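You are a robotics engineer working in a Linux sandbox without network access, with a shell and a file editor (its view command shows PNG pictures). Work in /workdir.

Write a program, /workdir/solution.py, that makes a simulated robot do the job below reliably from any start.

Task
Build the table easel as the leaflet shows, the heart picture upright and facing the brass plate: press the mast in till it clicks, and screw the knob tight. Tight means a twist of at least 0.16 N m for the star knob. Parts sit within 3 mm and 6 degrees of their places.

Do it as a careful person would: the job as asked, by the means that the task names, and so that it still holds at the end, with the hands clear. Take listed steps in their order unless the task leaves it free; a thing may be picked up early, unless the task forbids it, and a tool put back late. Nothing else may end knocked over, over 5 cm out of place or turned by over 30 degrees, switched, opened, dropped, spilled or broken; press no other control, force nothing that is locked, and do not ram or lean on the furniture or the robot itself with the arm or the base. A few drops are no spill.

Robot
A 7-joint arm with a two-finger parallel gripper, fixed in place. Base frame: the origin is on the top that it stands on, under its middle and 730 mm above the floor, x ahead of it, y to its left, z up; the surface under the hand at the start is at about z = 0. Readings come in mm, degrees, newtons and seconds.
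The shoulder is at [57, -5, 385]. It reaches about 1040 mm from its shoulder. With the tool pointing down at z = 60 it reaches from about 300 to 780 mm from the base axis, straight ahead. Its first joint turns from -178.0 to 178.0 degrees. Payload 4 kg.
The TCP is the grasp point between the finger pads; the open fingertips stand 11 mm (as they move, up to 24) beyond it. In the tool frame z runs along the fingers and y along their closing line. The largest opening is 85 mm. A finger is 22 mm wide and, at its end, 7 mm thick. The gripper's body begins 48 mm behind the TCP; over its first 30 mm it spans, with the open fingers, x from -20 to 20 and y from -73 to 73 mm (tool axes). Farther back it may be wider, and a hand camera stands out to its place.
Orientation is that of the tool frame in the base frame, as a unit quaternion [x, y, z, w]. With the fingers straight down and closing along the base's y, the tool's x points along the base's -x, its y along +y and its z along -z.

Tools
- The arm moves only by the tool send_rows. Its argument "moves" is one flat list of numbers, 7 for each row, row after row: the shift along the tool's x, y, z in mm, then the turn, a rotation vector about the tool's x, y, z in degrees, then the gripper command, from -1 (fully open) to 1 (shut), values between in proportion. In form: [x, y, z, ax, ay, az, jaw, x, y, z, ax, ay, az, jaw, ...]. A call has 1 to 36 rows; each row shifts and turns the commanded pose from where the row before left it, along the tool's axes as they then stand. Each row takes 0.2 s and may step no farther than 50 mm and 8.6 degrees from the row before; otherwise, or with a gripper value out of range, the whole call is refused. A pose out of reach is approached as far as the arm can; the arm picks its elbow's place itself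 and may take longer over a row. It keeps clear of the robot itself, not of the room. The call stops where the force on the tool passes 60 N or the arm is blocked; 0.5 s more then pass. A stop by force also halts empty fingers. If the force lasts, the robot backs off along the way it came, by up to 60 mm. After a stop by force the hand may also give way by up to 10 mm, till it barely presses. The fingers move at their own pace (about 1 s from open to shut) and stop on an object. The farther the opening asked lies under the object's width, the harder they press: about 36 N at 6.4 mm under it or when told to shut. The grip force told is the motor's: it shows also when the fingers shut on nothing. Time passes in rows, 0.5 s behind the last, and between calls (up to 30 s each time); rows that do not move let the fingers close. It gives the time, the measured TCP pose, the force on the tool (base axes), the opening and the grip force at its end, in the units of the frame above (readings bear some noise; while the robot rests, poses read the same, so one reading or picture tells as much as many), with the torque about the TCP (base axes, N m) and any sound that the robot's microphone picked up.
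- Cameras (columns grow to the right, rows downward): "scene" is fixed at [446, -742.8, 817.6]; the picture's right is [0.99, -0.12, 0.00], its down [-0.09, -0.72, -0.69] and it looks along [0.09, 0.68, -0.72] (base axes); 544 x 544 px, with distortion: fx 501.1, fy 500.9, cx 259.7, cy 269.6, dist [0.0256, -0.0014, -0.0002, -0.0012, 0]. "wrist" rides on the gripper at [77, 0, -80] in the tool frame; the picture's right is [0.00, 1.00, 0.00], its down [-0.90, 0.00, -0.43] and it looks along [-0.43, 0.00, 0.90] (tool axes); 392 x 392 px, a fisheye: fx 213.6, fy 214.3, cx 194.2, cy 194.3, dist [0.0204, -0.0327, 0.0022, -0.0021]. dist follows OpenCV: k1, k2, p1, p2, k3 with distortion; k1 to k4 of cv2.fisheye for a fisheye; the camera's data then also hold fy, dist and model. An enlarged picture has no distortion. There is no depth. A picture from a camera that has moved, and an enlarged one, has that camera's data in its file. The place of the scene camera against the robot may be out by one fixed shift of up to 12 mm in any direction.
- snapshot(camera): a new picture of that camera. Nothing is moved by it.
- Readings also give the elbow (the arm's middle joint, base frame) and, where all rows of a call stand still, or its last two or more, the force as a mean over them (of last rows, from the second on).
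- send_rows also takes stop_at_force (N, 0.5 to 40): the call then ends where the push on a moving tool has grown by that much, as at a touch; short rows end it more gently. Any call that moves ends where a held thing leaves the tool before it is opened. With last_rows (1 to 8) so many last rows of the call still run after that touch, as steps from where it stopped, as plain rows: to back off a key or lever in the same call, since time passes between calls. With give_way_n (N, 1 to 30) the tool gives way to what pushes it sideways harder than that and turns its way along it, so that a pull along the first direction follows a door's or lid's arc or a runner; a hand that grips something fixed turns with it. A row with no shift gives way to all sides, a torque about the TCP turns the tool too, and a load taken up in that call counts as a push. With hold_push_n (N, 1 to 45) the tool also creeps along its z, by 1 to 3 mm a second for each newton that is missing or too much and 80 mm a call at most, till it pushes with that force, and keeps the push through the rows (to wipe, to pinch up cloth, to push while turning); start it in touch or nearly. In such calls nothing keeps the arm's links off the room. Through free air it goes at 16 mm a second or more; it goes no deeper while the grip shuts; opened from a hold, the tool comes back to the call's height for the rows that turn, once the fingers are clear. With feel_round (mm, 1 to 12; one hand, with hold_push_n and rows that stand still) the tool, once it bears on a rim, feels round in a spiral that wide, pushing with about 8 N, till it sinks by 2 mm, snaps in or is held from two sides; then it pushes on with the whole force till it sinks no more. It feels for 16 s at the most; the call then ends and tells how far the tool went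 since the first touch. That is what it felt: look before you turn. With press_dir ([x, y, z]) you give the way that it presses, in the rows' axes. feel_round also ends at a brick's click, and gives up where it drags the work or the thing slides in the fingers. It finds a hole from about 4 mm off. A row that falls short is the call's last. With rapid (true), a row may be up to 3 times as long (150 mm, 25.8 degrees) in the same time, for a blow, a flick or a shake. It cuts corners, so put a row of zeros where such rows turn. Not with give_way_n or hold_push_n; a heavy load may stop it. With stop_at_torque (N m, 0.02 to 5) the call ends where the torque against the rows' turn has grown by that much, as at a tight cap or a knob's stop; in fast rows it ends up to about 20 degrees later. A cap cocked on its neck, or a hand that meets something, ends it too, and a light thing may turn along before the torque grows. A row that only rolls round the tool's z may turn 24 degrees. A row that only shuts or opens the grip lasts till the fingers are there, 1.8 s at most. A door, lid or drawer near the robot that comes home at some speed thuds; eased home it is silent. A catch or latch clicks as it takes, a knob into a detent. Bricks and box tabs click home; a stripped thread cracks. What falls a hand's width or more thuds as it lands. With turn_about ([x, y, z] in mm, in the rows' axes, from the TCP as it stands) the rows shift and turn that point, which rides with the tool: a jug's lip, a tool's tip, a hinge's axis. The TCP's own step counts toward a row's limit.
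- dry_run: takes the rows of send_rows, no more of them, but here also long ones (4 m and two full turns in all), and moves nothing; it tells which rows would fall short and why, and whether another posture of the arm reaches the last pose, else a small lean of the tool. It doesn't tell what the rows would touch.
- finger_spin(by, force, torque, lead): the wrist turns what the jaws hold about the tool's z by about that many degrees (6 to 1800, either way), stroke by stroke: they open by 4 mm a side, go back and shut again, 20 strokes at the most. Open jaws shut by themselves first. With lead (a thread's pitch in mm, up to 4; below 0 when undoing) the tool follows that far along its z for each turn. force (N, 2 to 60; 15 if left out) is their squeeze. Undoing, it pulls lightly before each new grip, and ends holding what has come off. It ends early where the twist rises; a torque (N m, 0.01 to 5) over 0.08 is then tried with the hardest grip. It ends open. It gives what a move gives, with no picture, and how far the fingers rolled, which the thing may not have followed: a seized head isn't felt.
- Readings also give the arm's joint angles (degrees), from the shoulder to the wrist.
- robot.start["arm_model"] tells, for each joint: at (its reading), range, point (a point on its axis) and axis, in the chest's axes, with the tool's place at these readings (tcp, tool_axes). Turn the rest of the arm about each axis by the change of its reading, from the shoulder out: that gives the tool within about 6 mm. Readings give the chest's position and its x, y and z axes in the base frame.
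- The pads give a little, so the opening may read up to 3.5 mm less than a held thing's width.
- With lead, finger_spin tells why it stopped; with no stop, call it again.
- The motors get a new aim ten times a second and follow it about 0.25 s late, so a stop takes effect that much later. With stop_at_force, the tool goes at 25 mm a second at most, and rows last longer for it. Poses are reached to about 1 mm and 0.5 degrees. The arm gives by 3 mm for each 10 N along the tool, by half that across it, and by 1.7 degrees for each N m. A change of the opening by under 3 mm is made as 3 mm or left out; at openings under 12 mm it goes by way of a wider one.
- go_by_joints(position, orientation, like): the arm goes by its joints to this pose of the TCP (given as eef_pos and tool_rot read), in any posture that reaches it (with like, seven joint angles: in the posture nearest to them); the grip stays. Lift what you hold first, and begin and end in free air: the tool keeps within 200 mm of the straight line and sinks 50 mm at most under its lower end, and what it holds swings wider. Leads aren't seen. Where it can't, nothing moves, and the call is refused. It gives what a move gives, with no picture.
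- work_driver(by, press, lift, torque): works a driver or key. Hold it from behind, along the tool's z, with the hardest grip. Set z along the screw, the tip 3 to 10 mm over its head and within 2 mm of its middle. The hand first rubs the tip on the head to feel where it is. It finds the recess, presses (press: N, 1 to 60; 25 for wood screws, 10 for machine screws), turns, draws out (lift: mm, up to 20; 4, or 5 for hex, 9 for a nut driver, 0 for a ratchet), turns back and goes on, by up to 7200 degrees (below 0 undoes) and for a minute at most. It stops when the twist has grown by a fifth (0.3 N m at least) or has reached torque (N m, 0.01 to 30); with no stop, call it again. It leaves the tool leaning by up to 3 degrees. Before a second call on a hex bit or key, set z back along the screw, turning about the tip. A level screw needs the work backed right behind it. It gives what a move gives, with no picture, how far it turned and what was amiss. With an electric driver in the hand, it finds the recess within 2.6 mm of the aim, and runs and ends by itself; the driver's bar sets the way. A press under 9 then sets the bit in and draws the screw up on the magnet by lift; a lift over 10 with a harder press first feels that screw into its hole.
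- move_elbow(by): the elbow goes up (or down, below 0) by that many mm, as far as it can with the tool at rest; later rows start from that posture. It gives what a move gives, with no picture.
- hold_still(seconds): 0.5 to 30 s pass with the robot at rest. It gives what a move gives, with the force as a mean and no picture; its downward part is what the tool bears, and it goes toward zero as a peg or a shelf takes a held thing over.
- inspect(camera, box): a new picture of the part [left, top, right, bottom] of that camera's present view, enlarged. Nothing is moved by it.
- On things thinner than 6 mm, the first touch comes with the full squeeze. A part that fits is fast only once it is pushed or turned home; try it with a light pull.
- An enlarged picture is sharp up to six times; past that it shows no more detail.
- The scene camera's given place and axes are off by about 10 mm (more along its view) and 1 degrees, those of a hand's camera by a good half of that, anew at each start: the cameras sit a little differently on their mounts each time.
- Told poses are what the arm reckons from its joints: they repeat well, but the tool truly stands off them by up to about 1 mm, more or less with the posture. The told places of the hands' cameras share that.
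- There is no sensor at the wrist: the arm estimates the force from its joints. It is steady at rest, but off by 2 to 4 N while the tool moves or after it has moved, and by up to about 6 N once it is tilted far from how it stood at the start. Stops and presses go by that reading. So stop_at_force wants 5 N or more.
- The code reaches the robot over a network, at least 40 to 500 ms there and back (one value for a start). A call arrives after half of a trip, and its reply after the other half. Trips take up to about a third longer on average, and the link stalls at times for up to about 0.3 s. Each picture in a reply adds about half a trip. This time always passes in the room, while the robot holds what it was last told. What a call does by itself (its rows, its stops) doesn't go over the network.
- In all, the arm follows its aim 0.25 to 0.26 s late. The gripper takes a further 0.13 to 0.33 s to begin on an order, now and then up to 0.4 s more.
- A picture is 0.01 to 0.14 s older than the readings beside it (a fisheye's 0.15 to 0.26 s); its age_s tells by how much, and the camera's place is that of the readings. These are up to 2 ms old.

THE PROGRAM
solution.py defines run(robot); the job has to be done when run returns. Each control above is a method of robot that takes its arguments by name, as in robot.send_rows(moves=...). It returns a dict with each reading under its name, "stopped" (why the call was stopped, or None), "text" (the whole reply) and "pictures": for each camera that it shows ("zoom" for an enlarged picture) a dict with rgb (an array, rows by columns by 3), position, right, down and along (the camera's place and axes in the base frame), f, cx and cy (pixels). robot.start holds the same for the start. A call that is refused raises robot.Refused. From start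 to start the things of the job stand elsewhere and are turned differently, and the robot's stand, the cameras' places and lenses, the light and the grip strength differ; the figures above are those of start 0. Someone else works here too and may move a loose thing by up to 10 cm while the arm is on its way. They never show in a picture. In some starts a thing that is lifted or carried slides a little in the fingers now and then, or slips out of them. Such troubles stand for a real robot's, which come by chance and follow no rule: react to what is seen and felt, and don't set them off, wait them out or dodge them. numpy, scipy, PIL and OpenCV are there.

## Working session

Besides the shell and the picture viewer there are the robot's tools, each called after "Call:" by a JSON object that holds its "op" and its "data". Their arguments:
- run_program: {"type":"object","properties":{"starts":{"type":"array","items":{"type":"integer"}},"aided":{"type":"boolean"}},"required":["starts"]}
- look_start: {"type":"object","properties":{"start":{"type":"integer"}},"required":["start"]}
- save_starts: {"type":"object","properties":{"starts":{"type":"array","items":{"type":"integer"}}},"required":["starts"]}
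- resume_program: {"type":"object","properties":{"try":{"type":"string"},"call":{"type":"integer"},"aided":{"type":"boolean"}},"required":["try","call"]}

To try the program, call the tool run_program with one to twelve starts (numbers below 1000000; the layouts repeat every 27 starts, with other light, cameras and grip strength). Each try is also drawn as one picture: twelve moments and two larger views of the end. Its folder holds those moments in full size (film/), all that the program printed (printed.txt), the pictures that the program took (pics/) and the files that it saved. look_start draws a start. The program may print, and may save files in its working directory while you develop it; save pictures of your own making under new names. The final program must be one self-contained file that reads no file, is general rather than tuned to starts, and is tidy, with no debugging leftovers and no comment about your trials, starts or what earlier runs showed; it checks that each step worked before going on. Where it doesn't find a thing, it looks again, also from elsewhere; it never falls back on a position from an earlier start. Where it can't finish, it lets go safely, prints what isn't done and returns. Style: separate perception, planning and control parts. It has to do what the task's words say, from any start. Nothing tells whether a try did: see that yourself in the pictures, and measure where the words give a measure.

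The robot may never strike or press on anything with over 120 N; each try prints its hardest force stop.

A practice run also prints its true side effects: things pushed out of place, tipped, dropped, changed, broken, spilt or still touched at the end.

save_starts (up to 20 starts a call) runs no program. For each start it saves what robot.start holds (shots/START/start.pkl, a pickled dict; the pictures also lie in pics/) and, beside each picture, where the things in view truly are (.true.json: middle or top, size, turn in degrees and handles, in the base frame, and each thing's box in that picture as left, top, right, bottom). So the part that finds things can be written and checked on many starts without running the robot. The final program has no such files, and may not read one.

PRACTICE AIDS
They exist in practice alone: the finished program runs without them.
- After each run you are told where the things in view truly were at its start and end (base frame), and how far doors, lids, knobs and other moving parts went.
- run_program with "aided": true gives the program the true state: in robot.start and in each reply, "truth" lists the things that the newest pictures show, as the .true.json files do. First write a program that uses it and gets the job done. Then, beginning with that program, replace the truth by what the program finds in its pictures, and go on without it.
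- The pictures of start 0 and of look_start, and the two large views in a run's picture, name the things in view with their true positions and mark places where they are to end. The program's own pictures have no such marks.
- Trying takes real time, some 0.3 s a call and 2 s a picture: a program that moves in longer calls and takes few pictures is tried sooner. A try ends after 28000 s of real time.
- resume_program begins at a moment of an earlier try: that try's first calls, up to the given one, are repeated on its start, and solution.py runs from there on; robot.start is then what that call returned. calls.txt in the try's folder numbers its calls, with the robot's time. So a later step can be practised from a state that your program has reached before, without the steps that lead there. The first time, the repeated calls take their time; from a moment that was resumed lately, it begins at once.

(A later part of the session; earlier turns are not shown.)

```bash
cd /workdir && cat src/i_job.py
```

```text
class Builder:
    """Does the steps of the leaflet."""

    TRIES = 10
    DITHER = ((0, 0), (0, 0), (1.2, 0), (-1.2, 0), (0, 1.2), (0, -1.2))
    CIRCLES = (0.8, 1.4, 2.0)
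    LEAD, TIGHT_HEIGHT, TORQUE, SPINS = 1.25, 194, 0.28, 4

    def __init__(self, robot):
        self.body = Body(robot)
        self.scene, self.eyes = self.body.scene, Eyes(self.body)
        self.misses, self.unloaded, self.origin = 0, np.zeros(3), None

    def build(self):
        body = self.body
        body.line(shift(z=max(0, 350 - body.tool[2, 3])) @ body.tool)
        self.eyes.take_stock()
        for shape in STEPS:
            self.mount(shape)
            print(f"The {shape.name} is in place.")

    def mount(self, shape):
        """Works on a part until it sits in its place."""
        self.misses, lost, placed, setbacks = 0, shape not in self.scene.parts, False, []
        for _ in range(self.TRIES):
            try:
                if lost:
                    placed, lost = self.find_again(shape), False
                if not (placed or self.body.held):
                    self.pick(shape)
                placed = placed or self.bring(shape)
                if placed:
                    if shape is KNOB:
                        self.tighten()
                    return self.scene.seated.append(shape)
            except Setback as setback:
                print(f"The {shape.name}: {setback}.")
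                again = not placed and str(setback) in map(str, setbacks[-1:])
                lost = not self.body.held and (again or isinstance(setback, Lost) or shape not in self.scene.parts)
                setbacks.append(setback)
                if sum(isinstance(past, Impasse) for past in setbacks) > 2:
                    break
        raise Setback(f"the {shape.name} could not be fitted")

    def find_again(self, shape):
        """Looks for a lost part, in its seat first if it was lost right over that; tells whether it is home."""
        last, due = self.scene.parts.get(shape), Thing(shape, self.scene.seat(shape))
        if last and np.linalg.norm((last.middle - due.middle)[:2]) < 25:
            with contextlib.suppress(Lost):
                self.eyes.go_round(due)
                return self.eyes.sits(shape, STEPS[shape].seat) and shape is not MAST or shape is KNOB
        self.eyes.recover(shape)
        return False

    def approach(self, shape):
        """Brings the open hand before a part; gives the path to take it on, the width to grip and the fingers' play."""
        body, scene, looked = self.body, self.scene, False
        grasp = planned_for = None
        for _ in range(10):
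            handling, thing = Handling(scene, shape), scene.parts[shape]
            if grasp is None or max(gap(planned_for, thing.pose)) > 5:
                grasp, planned_for = handling.grasp(thing.pose, body.tool), thing.pose
            if grasp is None and looked:
                self.shuffle(shape)
                continue
            if grasp is None:
                self.eyes.go_round(thing)
            else:
                tool, width, play = grasp
                path = handling.path(thing.pose, tool, handling.lift())
                if looked and body.near(path[0]):
                    return path, width, play
                with self.trying(path[1]):
                    body.travel(path)
                body.grip(width + play)
            if self.eyes.look(shape) is None:
                self.eyes.recover(shape)
                grasp = None
            looked = True
        raise Impasse("it keeps showing elsewhere")

    def shuffle(self, shape):
        """Makes a move with the fingertips on a part that can't be taken as it lies, and looks at the outcome."""
        body, scene = self.body, self.scene
        planner = Righting if shape is PICTURE and lies_flat(scene.parts[shape]) else Sliding
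        move = planner(scene, shape).next_move()
        if move is None:
            raise Impasse("there is no way to take it")
        body.travel(move.path)
        body.grip(move.opening)
        if move.drags and body.line(shift(z=-8) @ move.path[1], stop_at_force=6):
            body.wipe(move.path[1:], 9)
        elif not move.drags and not body.line(move.path[1], stop_at_force=8):
            body.line(move.path[2], 30)
            body.follow(move.path[3:-1])
        scene.place(shape, move.after)
        body.line(shift(z=50) @ body.aim, 60)
        body.aim = body.tool
        self.eyes.go_round(scene.parts[shape])
        if not self.eyes.confirm(shape):
            self.eyes.recover(shape)

    @contextlib.contextmanager
    def trying(self, grip):
        """Notes a grip if it fails, so that the next try favours another."""
        try:
            yield
        except Setback:
            self.scene.failed_grips.append(grip)
            raise

    def close_on(self, back, on, width, play):
        """Moves the open fingers round a part and shuts them on it."""
        body = self.body
        body.grip(width + play)
        body.line(back)
        body.line(on, stop_at_force=12)
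        if gap(body.tool, on)[0] > 3.5:
            body.line(back, 100)
            raise Setback("the hand met something on the way to it")
        body.grip(0)
        if not -4 < body.opening - width < 3:
            body.grip(width + play)
            body.line(back, 100)
            raise Setback("the fingers didn't shut on it")

    def pick(self, shape):
        body = self.body
        (back, on, raised), width, play = self.approach(shape)
        with self.trying(on):
            self.close_on(back, on, width, play)
        self.unloaded, self.origin = body.force, self.scene.parts.pop(shape).pose
        body.held, body.held_width = Thing(shape, between_pads(shape, inverse(body.tool) @ self.origin)), width
        if body.line(raised, stop_at_force=14) or not self.eyes.look_in_hand():
            body.line(on, stop_at_force=14)
            self.let_go(play)
            raise Setback("it didn't come away as it should")

    def bring(self, shape):
        """Puts the held part in its seat or, if its grasp doesn't suit that, on a free spot; tells whether it sits."""
        body, scene, looked = self.body, self.scene, False
        for _ in range(5):
            handling, tool = Handling(scene, shape), inverse(body.held.pose)
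            goal, final = handling.destination(tool, body.held_width, body.tool, self.misses > 2)
            if goal is None:
                goal = self.origin
                scene.failed_grips.append(goal @ tool)
            rise = handling.hover(goal) if final else handling.lift()
            path = handling.path(goal, tool, rise, handling.twist * final)[::-1]
            if looked and body.near(path[0]):
                break
            body.travel(path)
            self.eyes.look_in_hand()
            looked = not final or self.eyes.look_at_easel() is not None or self.eyes.look_past_cargo()
            if not looked:
                self.eyes.recover(FOOT)
        else:
            raise Setback("its place keeps showing elsewhere")
        play = np.clip(handling.play(goal, tool, body.held_width, rise, held=True), 9, 24)
        if not final:
            body.line(shift(z=8) @ body.holding_at(goal), 40)
            self.set_down(play)
            self.misses = 0
            return False
        if not self.insert(shape, goal @ shift(*self.DITHER[self.misses % len(self.DITHER)])):
            self.misses += 1
            self.ease()
            body.line(pose(position=rise) @ body.holding_at(goal), 25)
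            raise Setback("it didn't go home")
        self.let_go(play)
        if shape is not KNOB and not self.eyes.sits(shape, STEPS[shape].seat) and shape is not MAST:
            raise Setback("it doesn't show in its place")
        return True

    def set_down(self, play):
        """Lowers the held part until it bears on something, and lets go."""
        body = self.body
        self.unloaded = body.force
        drop = min(body.cargo[0].corners[:, 2].min() + 25, apply(body.tool, body.hand.shape.points)[:, 2].min())
        body.line(shift(z=self.scene.table - drop) @ body.aim, 12, stop_at_force=5)
        self.let_go(play)

    def offset(self, goal):
        """Where the held part is, in the frame of its goal."""
        return apply(inverse(goal), self.body.cargo[0].pose[:3, 3])

    def insert(self, shape, goal):
        """Takes the held part down along the goal's z axis; tells whether it went home."""
        body, step, slack = self.body, STEPS[shape], 4.5 if shape in (MAST, PICTURE, KNOB) else 2.5
        body.line(body.holding_at(goal @ shift(z=step.entry + 4)), 40)
        self.unloaded = body.force
        if step.neck and not self.coax(goal, step.neck):
            return False
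        self.slide_down(goal, slack)
        if not -6 < self.offset(goal)[2] < slack:
            return False
        return self.press_home(goal) if shape is MAST else self.start_thread(goal) if shape is KNOB else True

    def coax(self, goal, neck):
        """Circles the held part down through the neck of its fit, ever wider; tells whether it got through."""
        body, way = self.body, np.arange(1, 37) / 36
        for radius in self.CIRCLES:
            if body.line(body.holding_at(goal @ shift(z=neck + 2.5)), 12, stop_at_force=8):
                self.eyes.look_in_hand()
                return False
            out = radius * np.minimum(1, 9 * np.minimum(way, 1 - way))
            helix = np.c_[out * np.cos(9 * np.pi * way), out * np.sin(9 * np.pi * way), neck + 2.5 - 7 * way]
            body.follow(body.holding_at(goal @ pose(position=helix)))
            self.eyes.look_in_hand()
            if self.offset(goal)[2] < neck - 2:
                return True
            body.line(shift(z=7) @ body.aim, 20)
        return False

    def slide_down(self, goal, slack):
        """Lowers the held part until it bears; where it sticks too high, it yields to the side push and goes on."""
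        body, aside, checks, off = self.body, np.zeros(2), 0, self.offset(goal)
        while checks < 3:
            before = off[2]
            body.line(body.holding_at(goal @ shift(*aside, -8)), stop_at_force=6 + 1.5 * checks)
            if abs(self.offset(goal)[2]) >= slack:
                self.eyes.look_in_hand()
            off = self.offset(goal)
            if off[2] < slack:
                break
            checks += off[2] > before - 3
            aside = off[:2] + np.clip(0.1 * (body.force - self.unloaded) @ goal[:3, :2], -0.5, 0.5)
            body.line(body.holding_at(goal @ shift(*aside, off[2] + 2)), 20)

    def press_home(self, goal):
        """Presses the mast down; tells whether its catch clicked."""
        body = self.body
        for force in (22, 14, 14):
            if not body.reading.get("heard"):
                body.line(pose(position=-10 * goal[:3, 2]) @ body.aim, 8, stop_at_force=force)
        return bool(body.reading.get("heard"))

    def start_thread(self, goal):
        """Gives the knob a first twist on its stud; tells whether it then holds against a light pull."""
        body = self.body
        level = body.aim
        twisted = goal @ turn(Z, Handling.TWIST) @ inverse(goal) @ level
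        body.line(shift(z=-1.2) @ twisted)
        self.unloaded = body.force
        body.line(shift(z=3) @ twisted, 10)
        holds = body.aim[2, 3] - body.tool[2, 3] > 1.5
        body.line(twisted, 10)
        self.unloaded = body.force
        return holds

    def tighten(self):
        """Takes the knob on its stud squarely and turns it down until it is tight."""
        body, scene, stud = self.body, self.scene, STEPS[KNOB].seat[:2, 3]
        self.eyes.sits(KNOB, shift(*stud, scene.parts[KNOB].pose[2, 3] - scene.table))
        knob = levelled(scene.seat(KNOB), scene.parts[KNOB].pose[2, 3])
        path = Handling(scene, KNOB).turning(knob, body.tool)
        body.travel(path)
        self.close_on(*path, 32, 14)
        spins = (body.call("finger_spin", by=900, force=15, torque=self.TORQUE, lead=self.LEAD) for _ in range(self.SPINS))
        tight = any("torque asked" in (reply["stopped"] or "") for reply in spins)
        self.let_go(20)
        if not self.eyes.sits(KNOB, shift(*stud, self.TIGHT_HEIGHT)) or not tight:
            raise Setback("it isn't down and tight")

    def ease(self, keep=2):
        """Takes the push off the part, but for so many newtons."""
        body = self.body
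        if body.force[2] - self.unloaded[2] > keep + 2:
            body.line(shift(z=body.tool[2, 3] - body.aim[2, 3] - 0.3 * keep) @ body.aim, 20)

    def let_go(self, play):
        body = self.body
        if body.held:
            self.ease()
            self.scene.parts[body.held.shape], body.held = body.cargo[0], None
        body.grip(body.held_width + play)
        body.line(body.aim @ shift(z=-Handling.BACK), 100)

    def finish(self):
        """Puts down whatever is still held, and takes the hand clear."""
        body = self.body
        try:
            if body.held:
                handling, tool = Handling(self.scene, body.held.shape), inverse(body.held.pose)
                spot = handling.stopover(tool, body.held_width, body.tool, True)[0]
                body.travel(handling.path(self.origin if spot is None else spot, tool, handling.lift())[::-1])
                self.set_down(14)
            for _, free, _ in self.scene.exits(body.tool, body.posture, body.load):
                if self.scene.room(apply(free, body.load)) > 45:
                    body.line(free)
                    break
        except Setback as setback:
            print(f"Clearing the hand: {setback}.")


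def run(robot):
    builder = Builder(robot)
    try:
        builder.build()
    except Exception as trouble:
        missing = ", ".join(shape.name for shape in STEPS if shape not in builder.scene.seated)
        print(f"Giving up: {trouble}. Not done: {missing}.")
    builder.finish()
```

```bash
cd /workdir && cp -r src src_036b && awk 'length>120 {print FILENAME":"FNR":"length":"$0}' src/*.py; python3 -m pyflakes solution.py 2>&1 | head; python3 -m pycodestyle --version 2>&1 | head -1
```

```text
src/b_shapes.py:192:121:    paint = [("beech", box) for box in carve(body, (-49.5, 49.5, -8, 8, 9, 108))] + [("yellow", (-49, 49, 7, 8, 9, 108))]
src/b_shapes.py:211:122:    """The knob is rounded and glossy: its flanks show as edges at its outline only, and its upper rim on the far side."""
src/b_shapes.py:221:127:        paint = [("black", box) for box in faces + [hub]] + [("dark", (*box[:4], self.NECK + 2, self.RIM - 2)) for box in star]
src/b_shapes.py:278:129:MAT = Shape("mat", [(-125, 125, -120, 120, 0, 9)], outline(-125, 125, -120, 120, 9), [("felt", (-125, 125, -120, 120, 8, 9))], 2)
src/b_shapes.py:279:125:RACKS = {PICTURE: block("rails", "beech", (-40, 40, 8.9, 21, 0, 20)).joined(block("", "beech", (-40, 40, -21, -8.9, 0, 20))),
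src/b_shapes.py:306:123:    """So many turns about an axis through the pivot, both as they are and after a half turn about the other of y and z."""
src/c_vision.py:45:125:                _, pixels, _, scales = traced(self, thing.pose, *along(np.array(thing.shape.edges), 1)[:2], [thing, *others])
src/c_vision.py:89:125:        """For a stack of poses: the evidence of edges within the slack and of colours; the share and the amount in sight."""
src/c_vision.py:93:129:        facing = shape.sight[(np.degrees(np.arcsin(eye[:, 2])) / 10.01 + 9).astype(int), (azimuth(eye) / 10.01 + 18).astype(int)]
src/c_vision.py:103:121:        edge = (counted[:, :n] * (field[:, :n, 0] * (du * du - dv * dv) + field[:, :n, 1] * 2 * du * dv) / length).sum(1)
src/c_vision.py:300:123:    """The best score and pose of a shape within the radius: at one of the rests or, if clearly so, off it by some tilt."""
src/c_vision.py:365:133:    rivals = [Thing(shape, fit([view], [Thing(shape, at)], others, (1, 1, 0.6, 0.5, 0.5, 1))[0]) for at in thing.pose @ LIKES[shape]]
src/c_vision.py:366:121:    merits = [proof(view, rival, others) + (stud_proof(view, rival, others) if shape is MAST else 0) for rival in rivals]
src/c_vision.py:372:121:    return lambda poses: 0.12 * ((gap(last, poses)[1] if shape.turns == 1 else angle(last[:3, 2], poses[:, :3, 2])) > 70)
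src/c_vision.py:380:121:    slides = [(x, 0, z, 0, swing, 0) for x in range(-12, 13, 3) for z in range(-9, 16, 3) for swing in range(-45, 46, 3)]
src/c_vision.py:389:121:        return 0.025 * np.sqrt(moved.clip(0, 16)) + 0.0008 * spin * angle(poses[:, :3, 2], cargo.pose[:3, 2]).clip(0, 12)
src/c_vision.py:392:121:    seeds = climb([view], shape, np.array([cargo.pose, *seeds]), np.array((1.5, 0, 1.5, 0, 1.5, spin)), 2, fingers, axes)
src/d_arm.py:48:126:        """Turns the free joints of postures toward a stack of tool poses; also gives the degrees to spare (below 0: none)."""
src/d_arm.py:54:125:            step = np.linalg.solve(slope @ slope.swapaxes(1, 2) + 0.01 * np.eye(len(free)), slope @ error[..., None])[..., 0]
src/e_scene.py:43:125:        for thing in (t for t in self.things() if t.shape in (FOOT, LEDGE, HOLDER, *RACKS.values()) and t.pose[2, 2] > 0.99):
src/e_scene.py:110:125:        starts, ends = (list(itertools.islice(self.exits(*end, load), 7)) for end in ((tool, posture), (goal, goal_posture)))
src/e_scene.py:120:122:        """Series of poses for a part's middle from the start to the end; those that stay low and over the table first."""
src/f_grasps.py:25:123:    axes = [seen[:3, :3] @ np.cross(Z, np.cross(seen[1, :3], Z))] if shape is KNOB else [*seen[:3, :3].T, *-seen[:3, :3].T]
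src/f_grasps.py:134:122:        costs = self.endings[:, useful] + (grasps.drawbacks + extra)[useful] + self.costs(at, grasps[useful], self.lift())
src/f_grasps.py:139:124:            tool, width, seat, play = grasps.tools[useful[k]], grasps.widths[useful[k]], seats[turned], play_here(useful[k])
src/f_grasps.py:167:122:        """Where to let go of the part with this grasp, or None; and whether it can go from there straight to its seat."""
src/f_grasps.py:209:122:        """Those of the grasps that take the part from this pose and could lay it down in a useful way; the best first."""
src/f_grasps.py:213:130:        costs = self.costs(at, grasps, self.lift()) + grasps.drawbacks + gap(hand, at @ grasps.tools)[1] / 150 + (leans / 45) ** 2
src/f_grasps.py:220:123:        """Where to bring the held part, or None, and whether that is its seat; a free spot is favoured to take it anew."""
src/f_sliding.py:3:122:# A move of the fingertips: the tool's path from above, the opening, the part's pose afterwards, and whether it is a drag.
src/f_sliding.py:28:122:        places = (self.spokes[:, :2] @ (1, 1j)) * np.exp(1j * np.radians(slides[..., 2:])) + slides[..., :2] @ [[1], [1j]]
src/f_sliding.py:29:126:        rows, columns = (np.clip(v / self.CELL + self.CELLS / 2 + 0.5, 0, self.CELLS - 1) for v in (places.imag, places.real))
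src/f_sliding.py:36:125:        return ((heights < self.middle[2] + self.spokes[:, 2] + 4).all((0, 2)) & (np.diff(heights.max(2), axis=0) < 1).all(0)
src/f_sliding.py:49:125:        """The first of some paths of the fingertips, as tool poses, that is in reach and free, with its opening; or None."""
src/f_sliding.py:94:126:    """Plans how to stand up the picture, which is too wide for the fingers when it lies: it is tipped up against the foot."""
src/f_sliding.py:116:125:        behind_it = [stop - (self.SIDE + d) * way + side * across for d in (0, length + self.GAP + 24) for side in (-45, 45)]
src/f_sliding.py:118:131:        ahead = np.interp(tilts, (0, 0.8, 1.6), (2, self.SQUEEZE, -1)) - self.THICK / 2 * np.sin(tilts) - self.SIDE * np.cos(tilts)
src/f_sliding.py:120:131:        arc = stop + np.outer(ahead, way) + np.outer(np.maximum(up, self.scene.ground(np.array(behind_it)).max() + 3 - stop[2]), Z)
src/f_sliding.py:125:125:        after = shift(*arc[-1] - (self.SIDE / 2 - 2.5) * Z) @ turn(across, 90) @ pose(flat[:3, :3]) @ shift(*-PICTURE.middle)
src/f_sliding.py:138:122:        usable = np.flatnonzero((self.under(self.relief, berths).max(1) < self.scene.table + 12) & (effort(berths) >= 20))
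src/f_sliding.py:139:126:        costs = np.array([np.where(self.free(stop, berths[usable]), effort(berths[usable] - stop), np.inf) for stop in stops])
src/g_body.py:104:130:        steps = [between(a, b, np.linspace(0, 1, int(max(gap(a, b) / np.array([6, 3]))) + 2)[1:]) for a, b in zip(path, path[1:])]
src/h_eyes.py:7:122:    TILES = ((-0.8, 0.1, -0.68, 0.22), (-0.1, 0.8, -0.68, 0.22), (-0.95, 0.13, -1.45, -0.37), (-0.13, 0.95, -1.45, -0.37))
src/h_eyes.py:25:122:        pixels = cv2.fisheye.distortPoints(np.dstack([x, y]).reshape(1, -1, 2), lens, np.array(camera["dist"][:4], float))
src/h_eyes.py:76:122:            tool = frame(-Z - 0.27 * out, -out, body.arm.shoulder * (1, 1, 0) + 450 * out + 600 * Z) @ inverse(self.mount)
src/h_eyes.py:139:129:            every = np.concatenate([np.broadcast_to(turns[-3:], (len(tools), len(turns[-3:]), 3, 3)), tools[:, None, :3, :3]], 1)
src/h_eyes.py:161:122:        """Looks closely at a loose part from where the hand is, and notes its pose; gives the view, or None if it's gone.
src/h_eyes.py:206:121:            merit, at = search(views, form, RESTS[FOOT], *where) if shape is FOOT else search_fallen(views, form, *where)
src/h_eyes.py:246:125:        merit, at = find_held(view, Thing(shape, body.tool @ between_pads(shape, body.held.pose)), self.scene.parts.values())
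src/h_eyes.py:265:121:            merit, at = search([view], PICTURE, [nearest_rest(picture)], scene.ground, picture.middle, 30, hints, others)
src/h_eyes.py:269:125:            best = np.argmax([view.rate(PICTURE, turned[None], 1)[1, 0] + 0.02 * (k == 0) for k, turned in enumerate(turns)])
src/h_eyes.py:298:121:            others, points = scene.things(FOOT, *scene.seated) + self.body.cargo, apply(easel.pose, easel.shape.marks[0])
src/h_eyes.py:303:121:            rival, elsewhere = search([view], easel.shape, SIDES[:1], scene.ground, easel.middle, 50, (), others, tilt=0)
src/h_eyes.py:313:130:            scene.parts[shape] = Thing(shape, fit([view], [scene.parts[shape]], scene.things(shape) + self.body.cargo, spread)[0])
src/h_eyes.py:329:129:        seeds = scene.parts[shape].pose[None] if shape is PICTURE else due.pose @ turn(Z, np.arange(0, 60, 10) * (shape is KNOB))
src/i_job.py:261:123:        spins = (body.call("finger_spin", by=900, force=15, torque=self.TORQUE, lead=self.LEAD) for _ in range(self.SPINS))
python3.13: No module named pyflakes
python3.13: No module named pycodestyle
```

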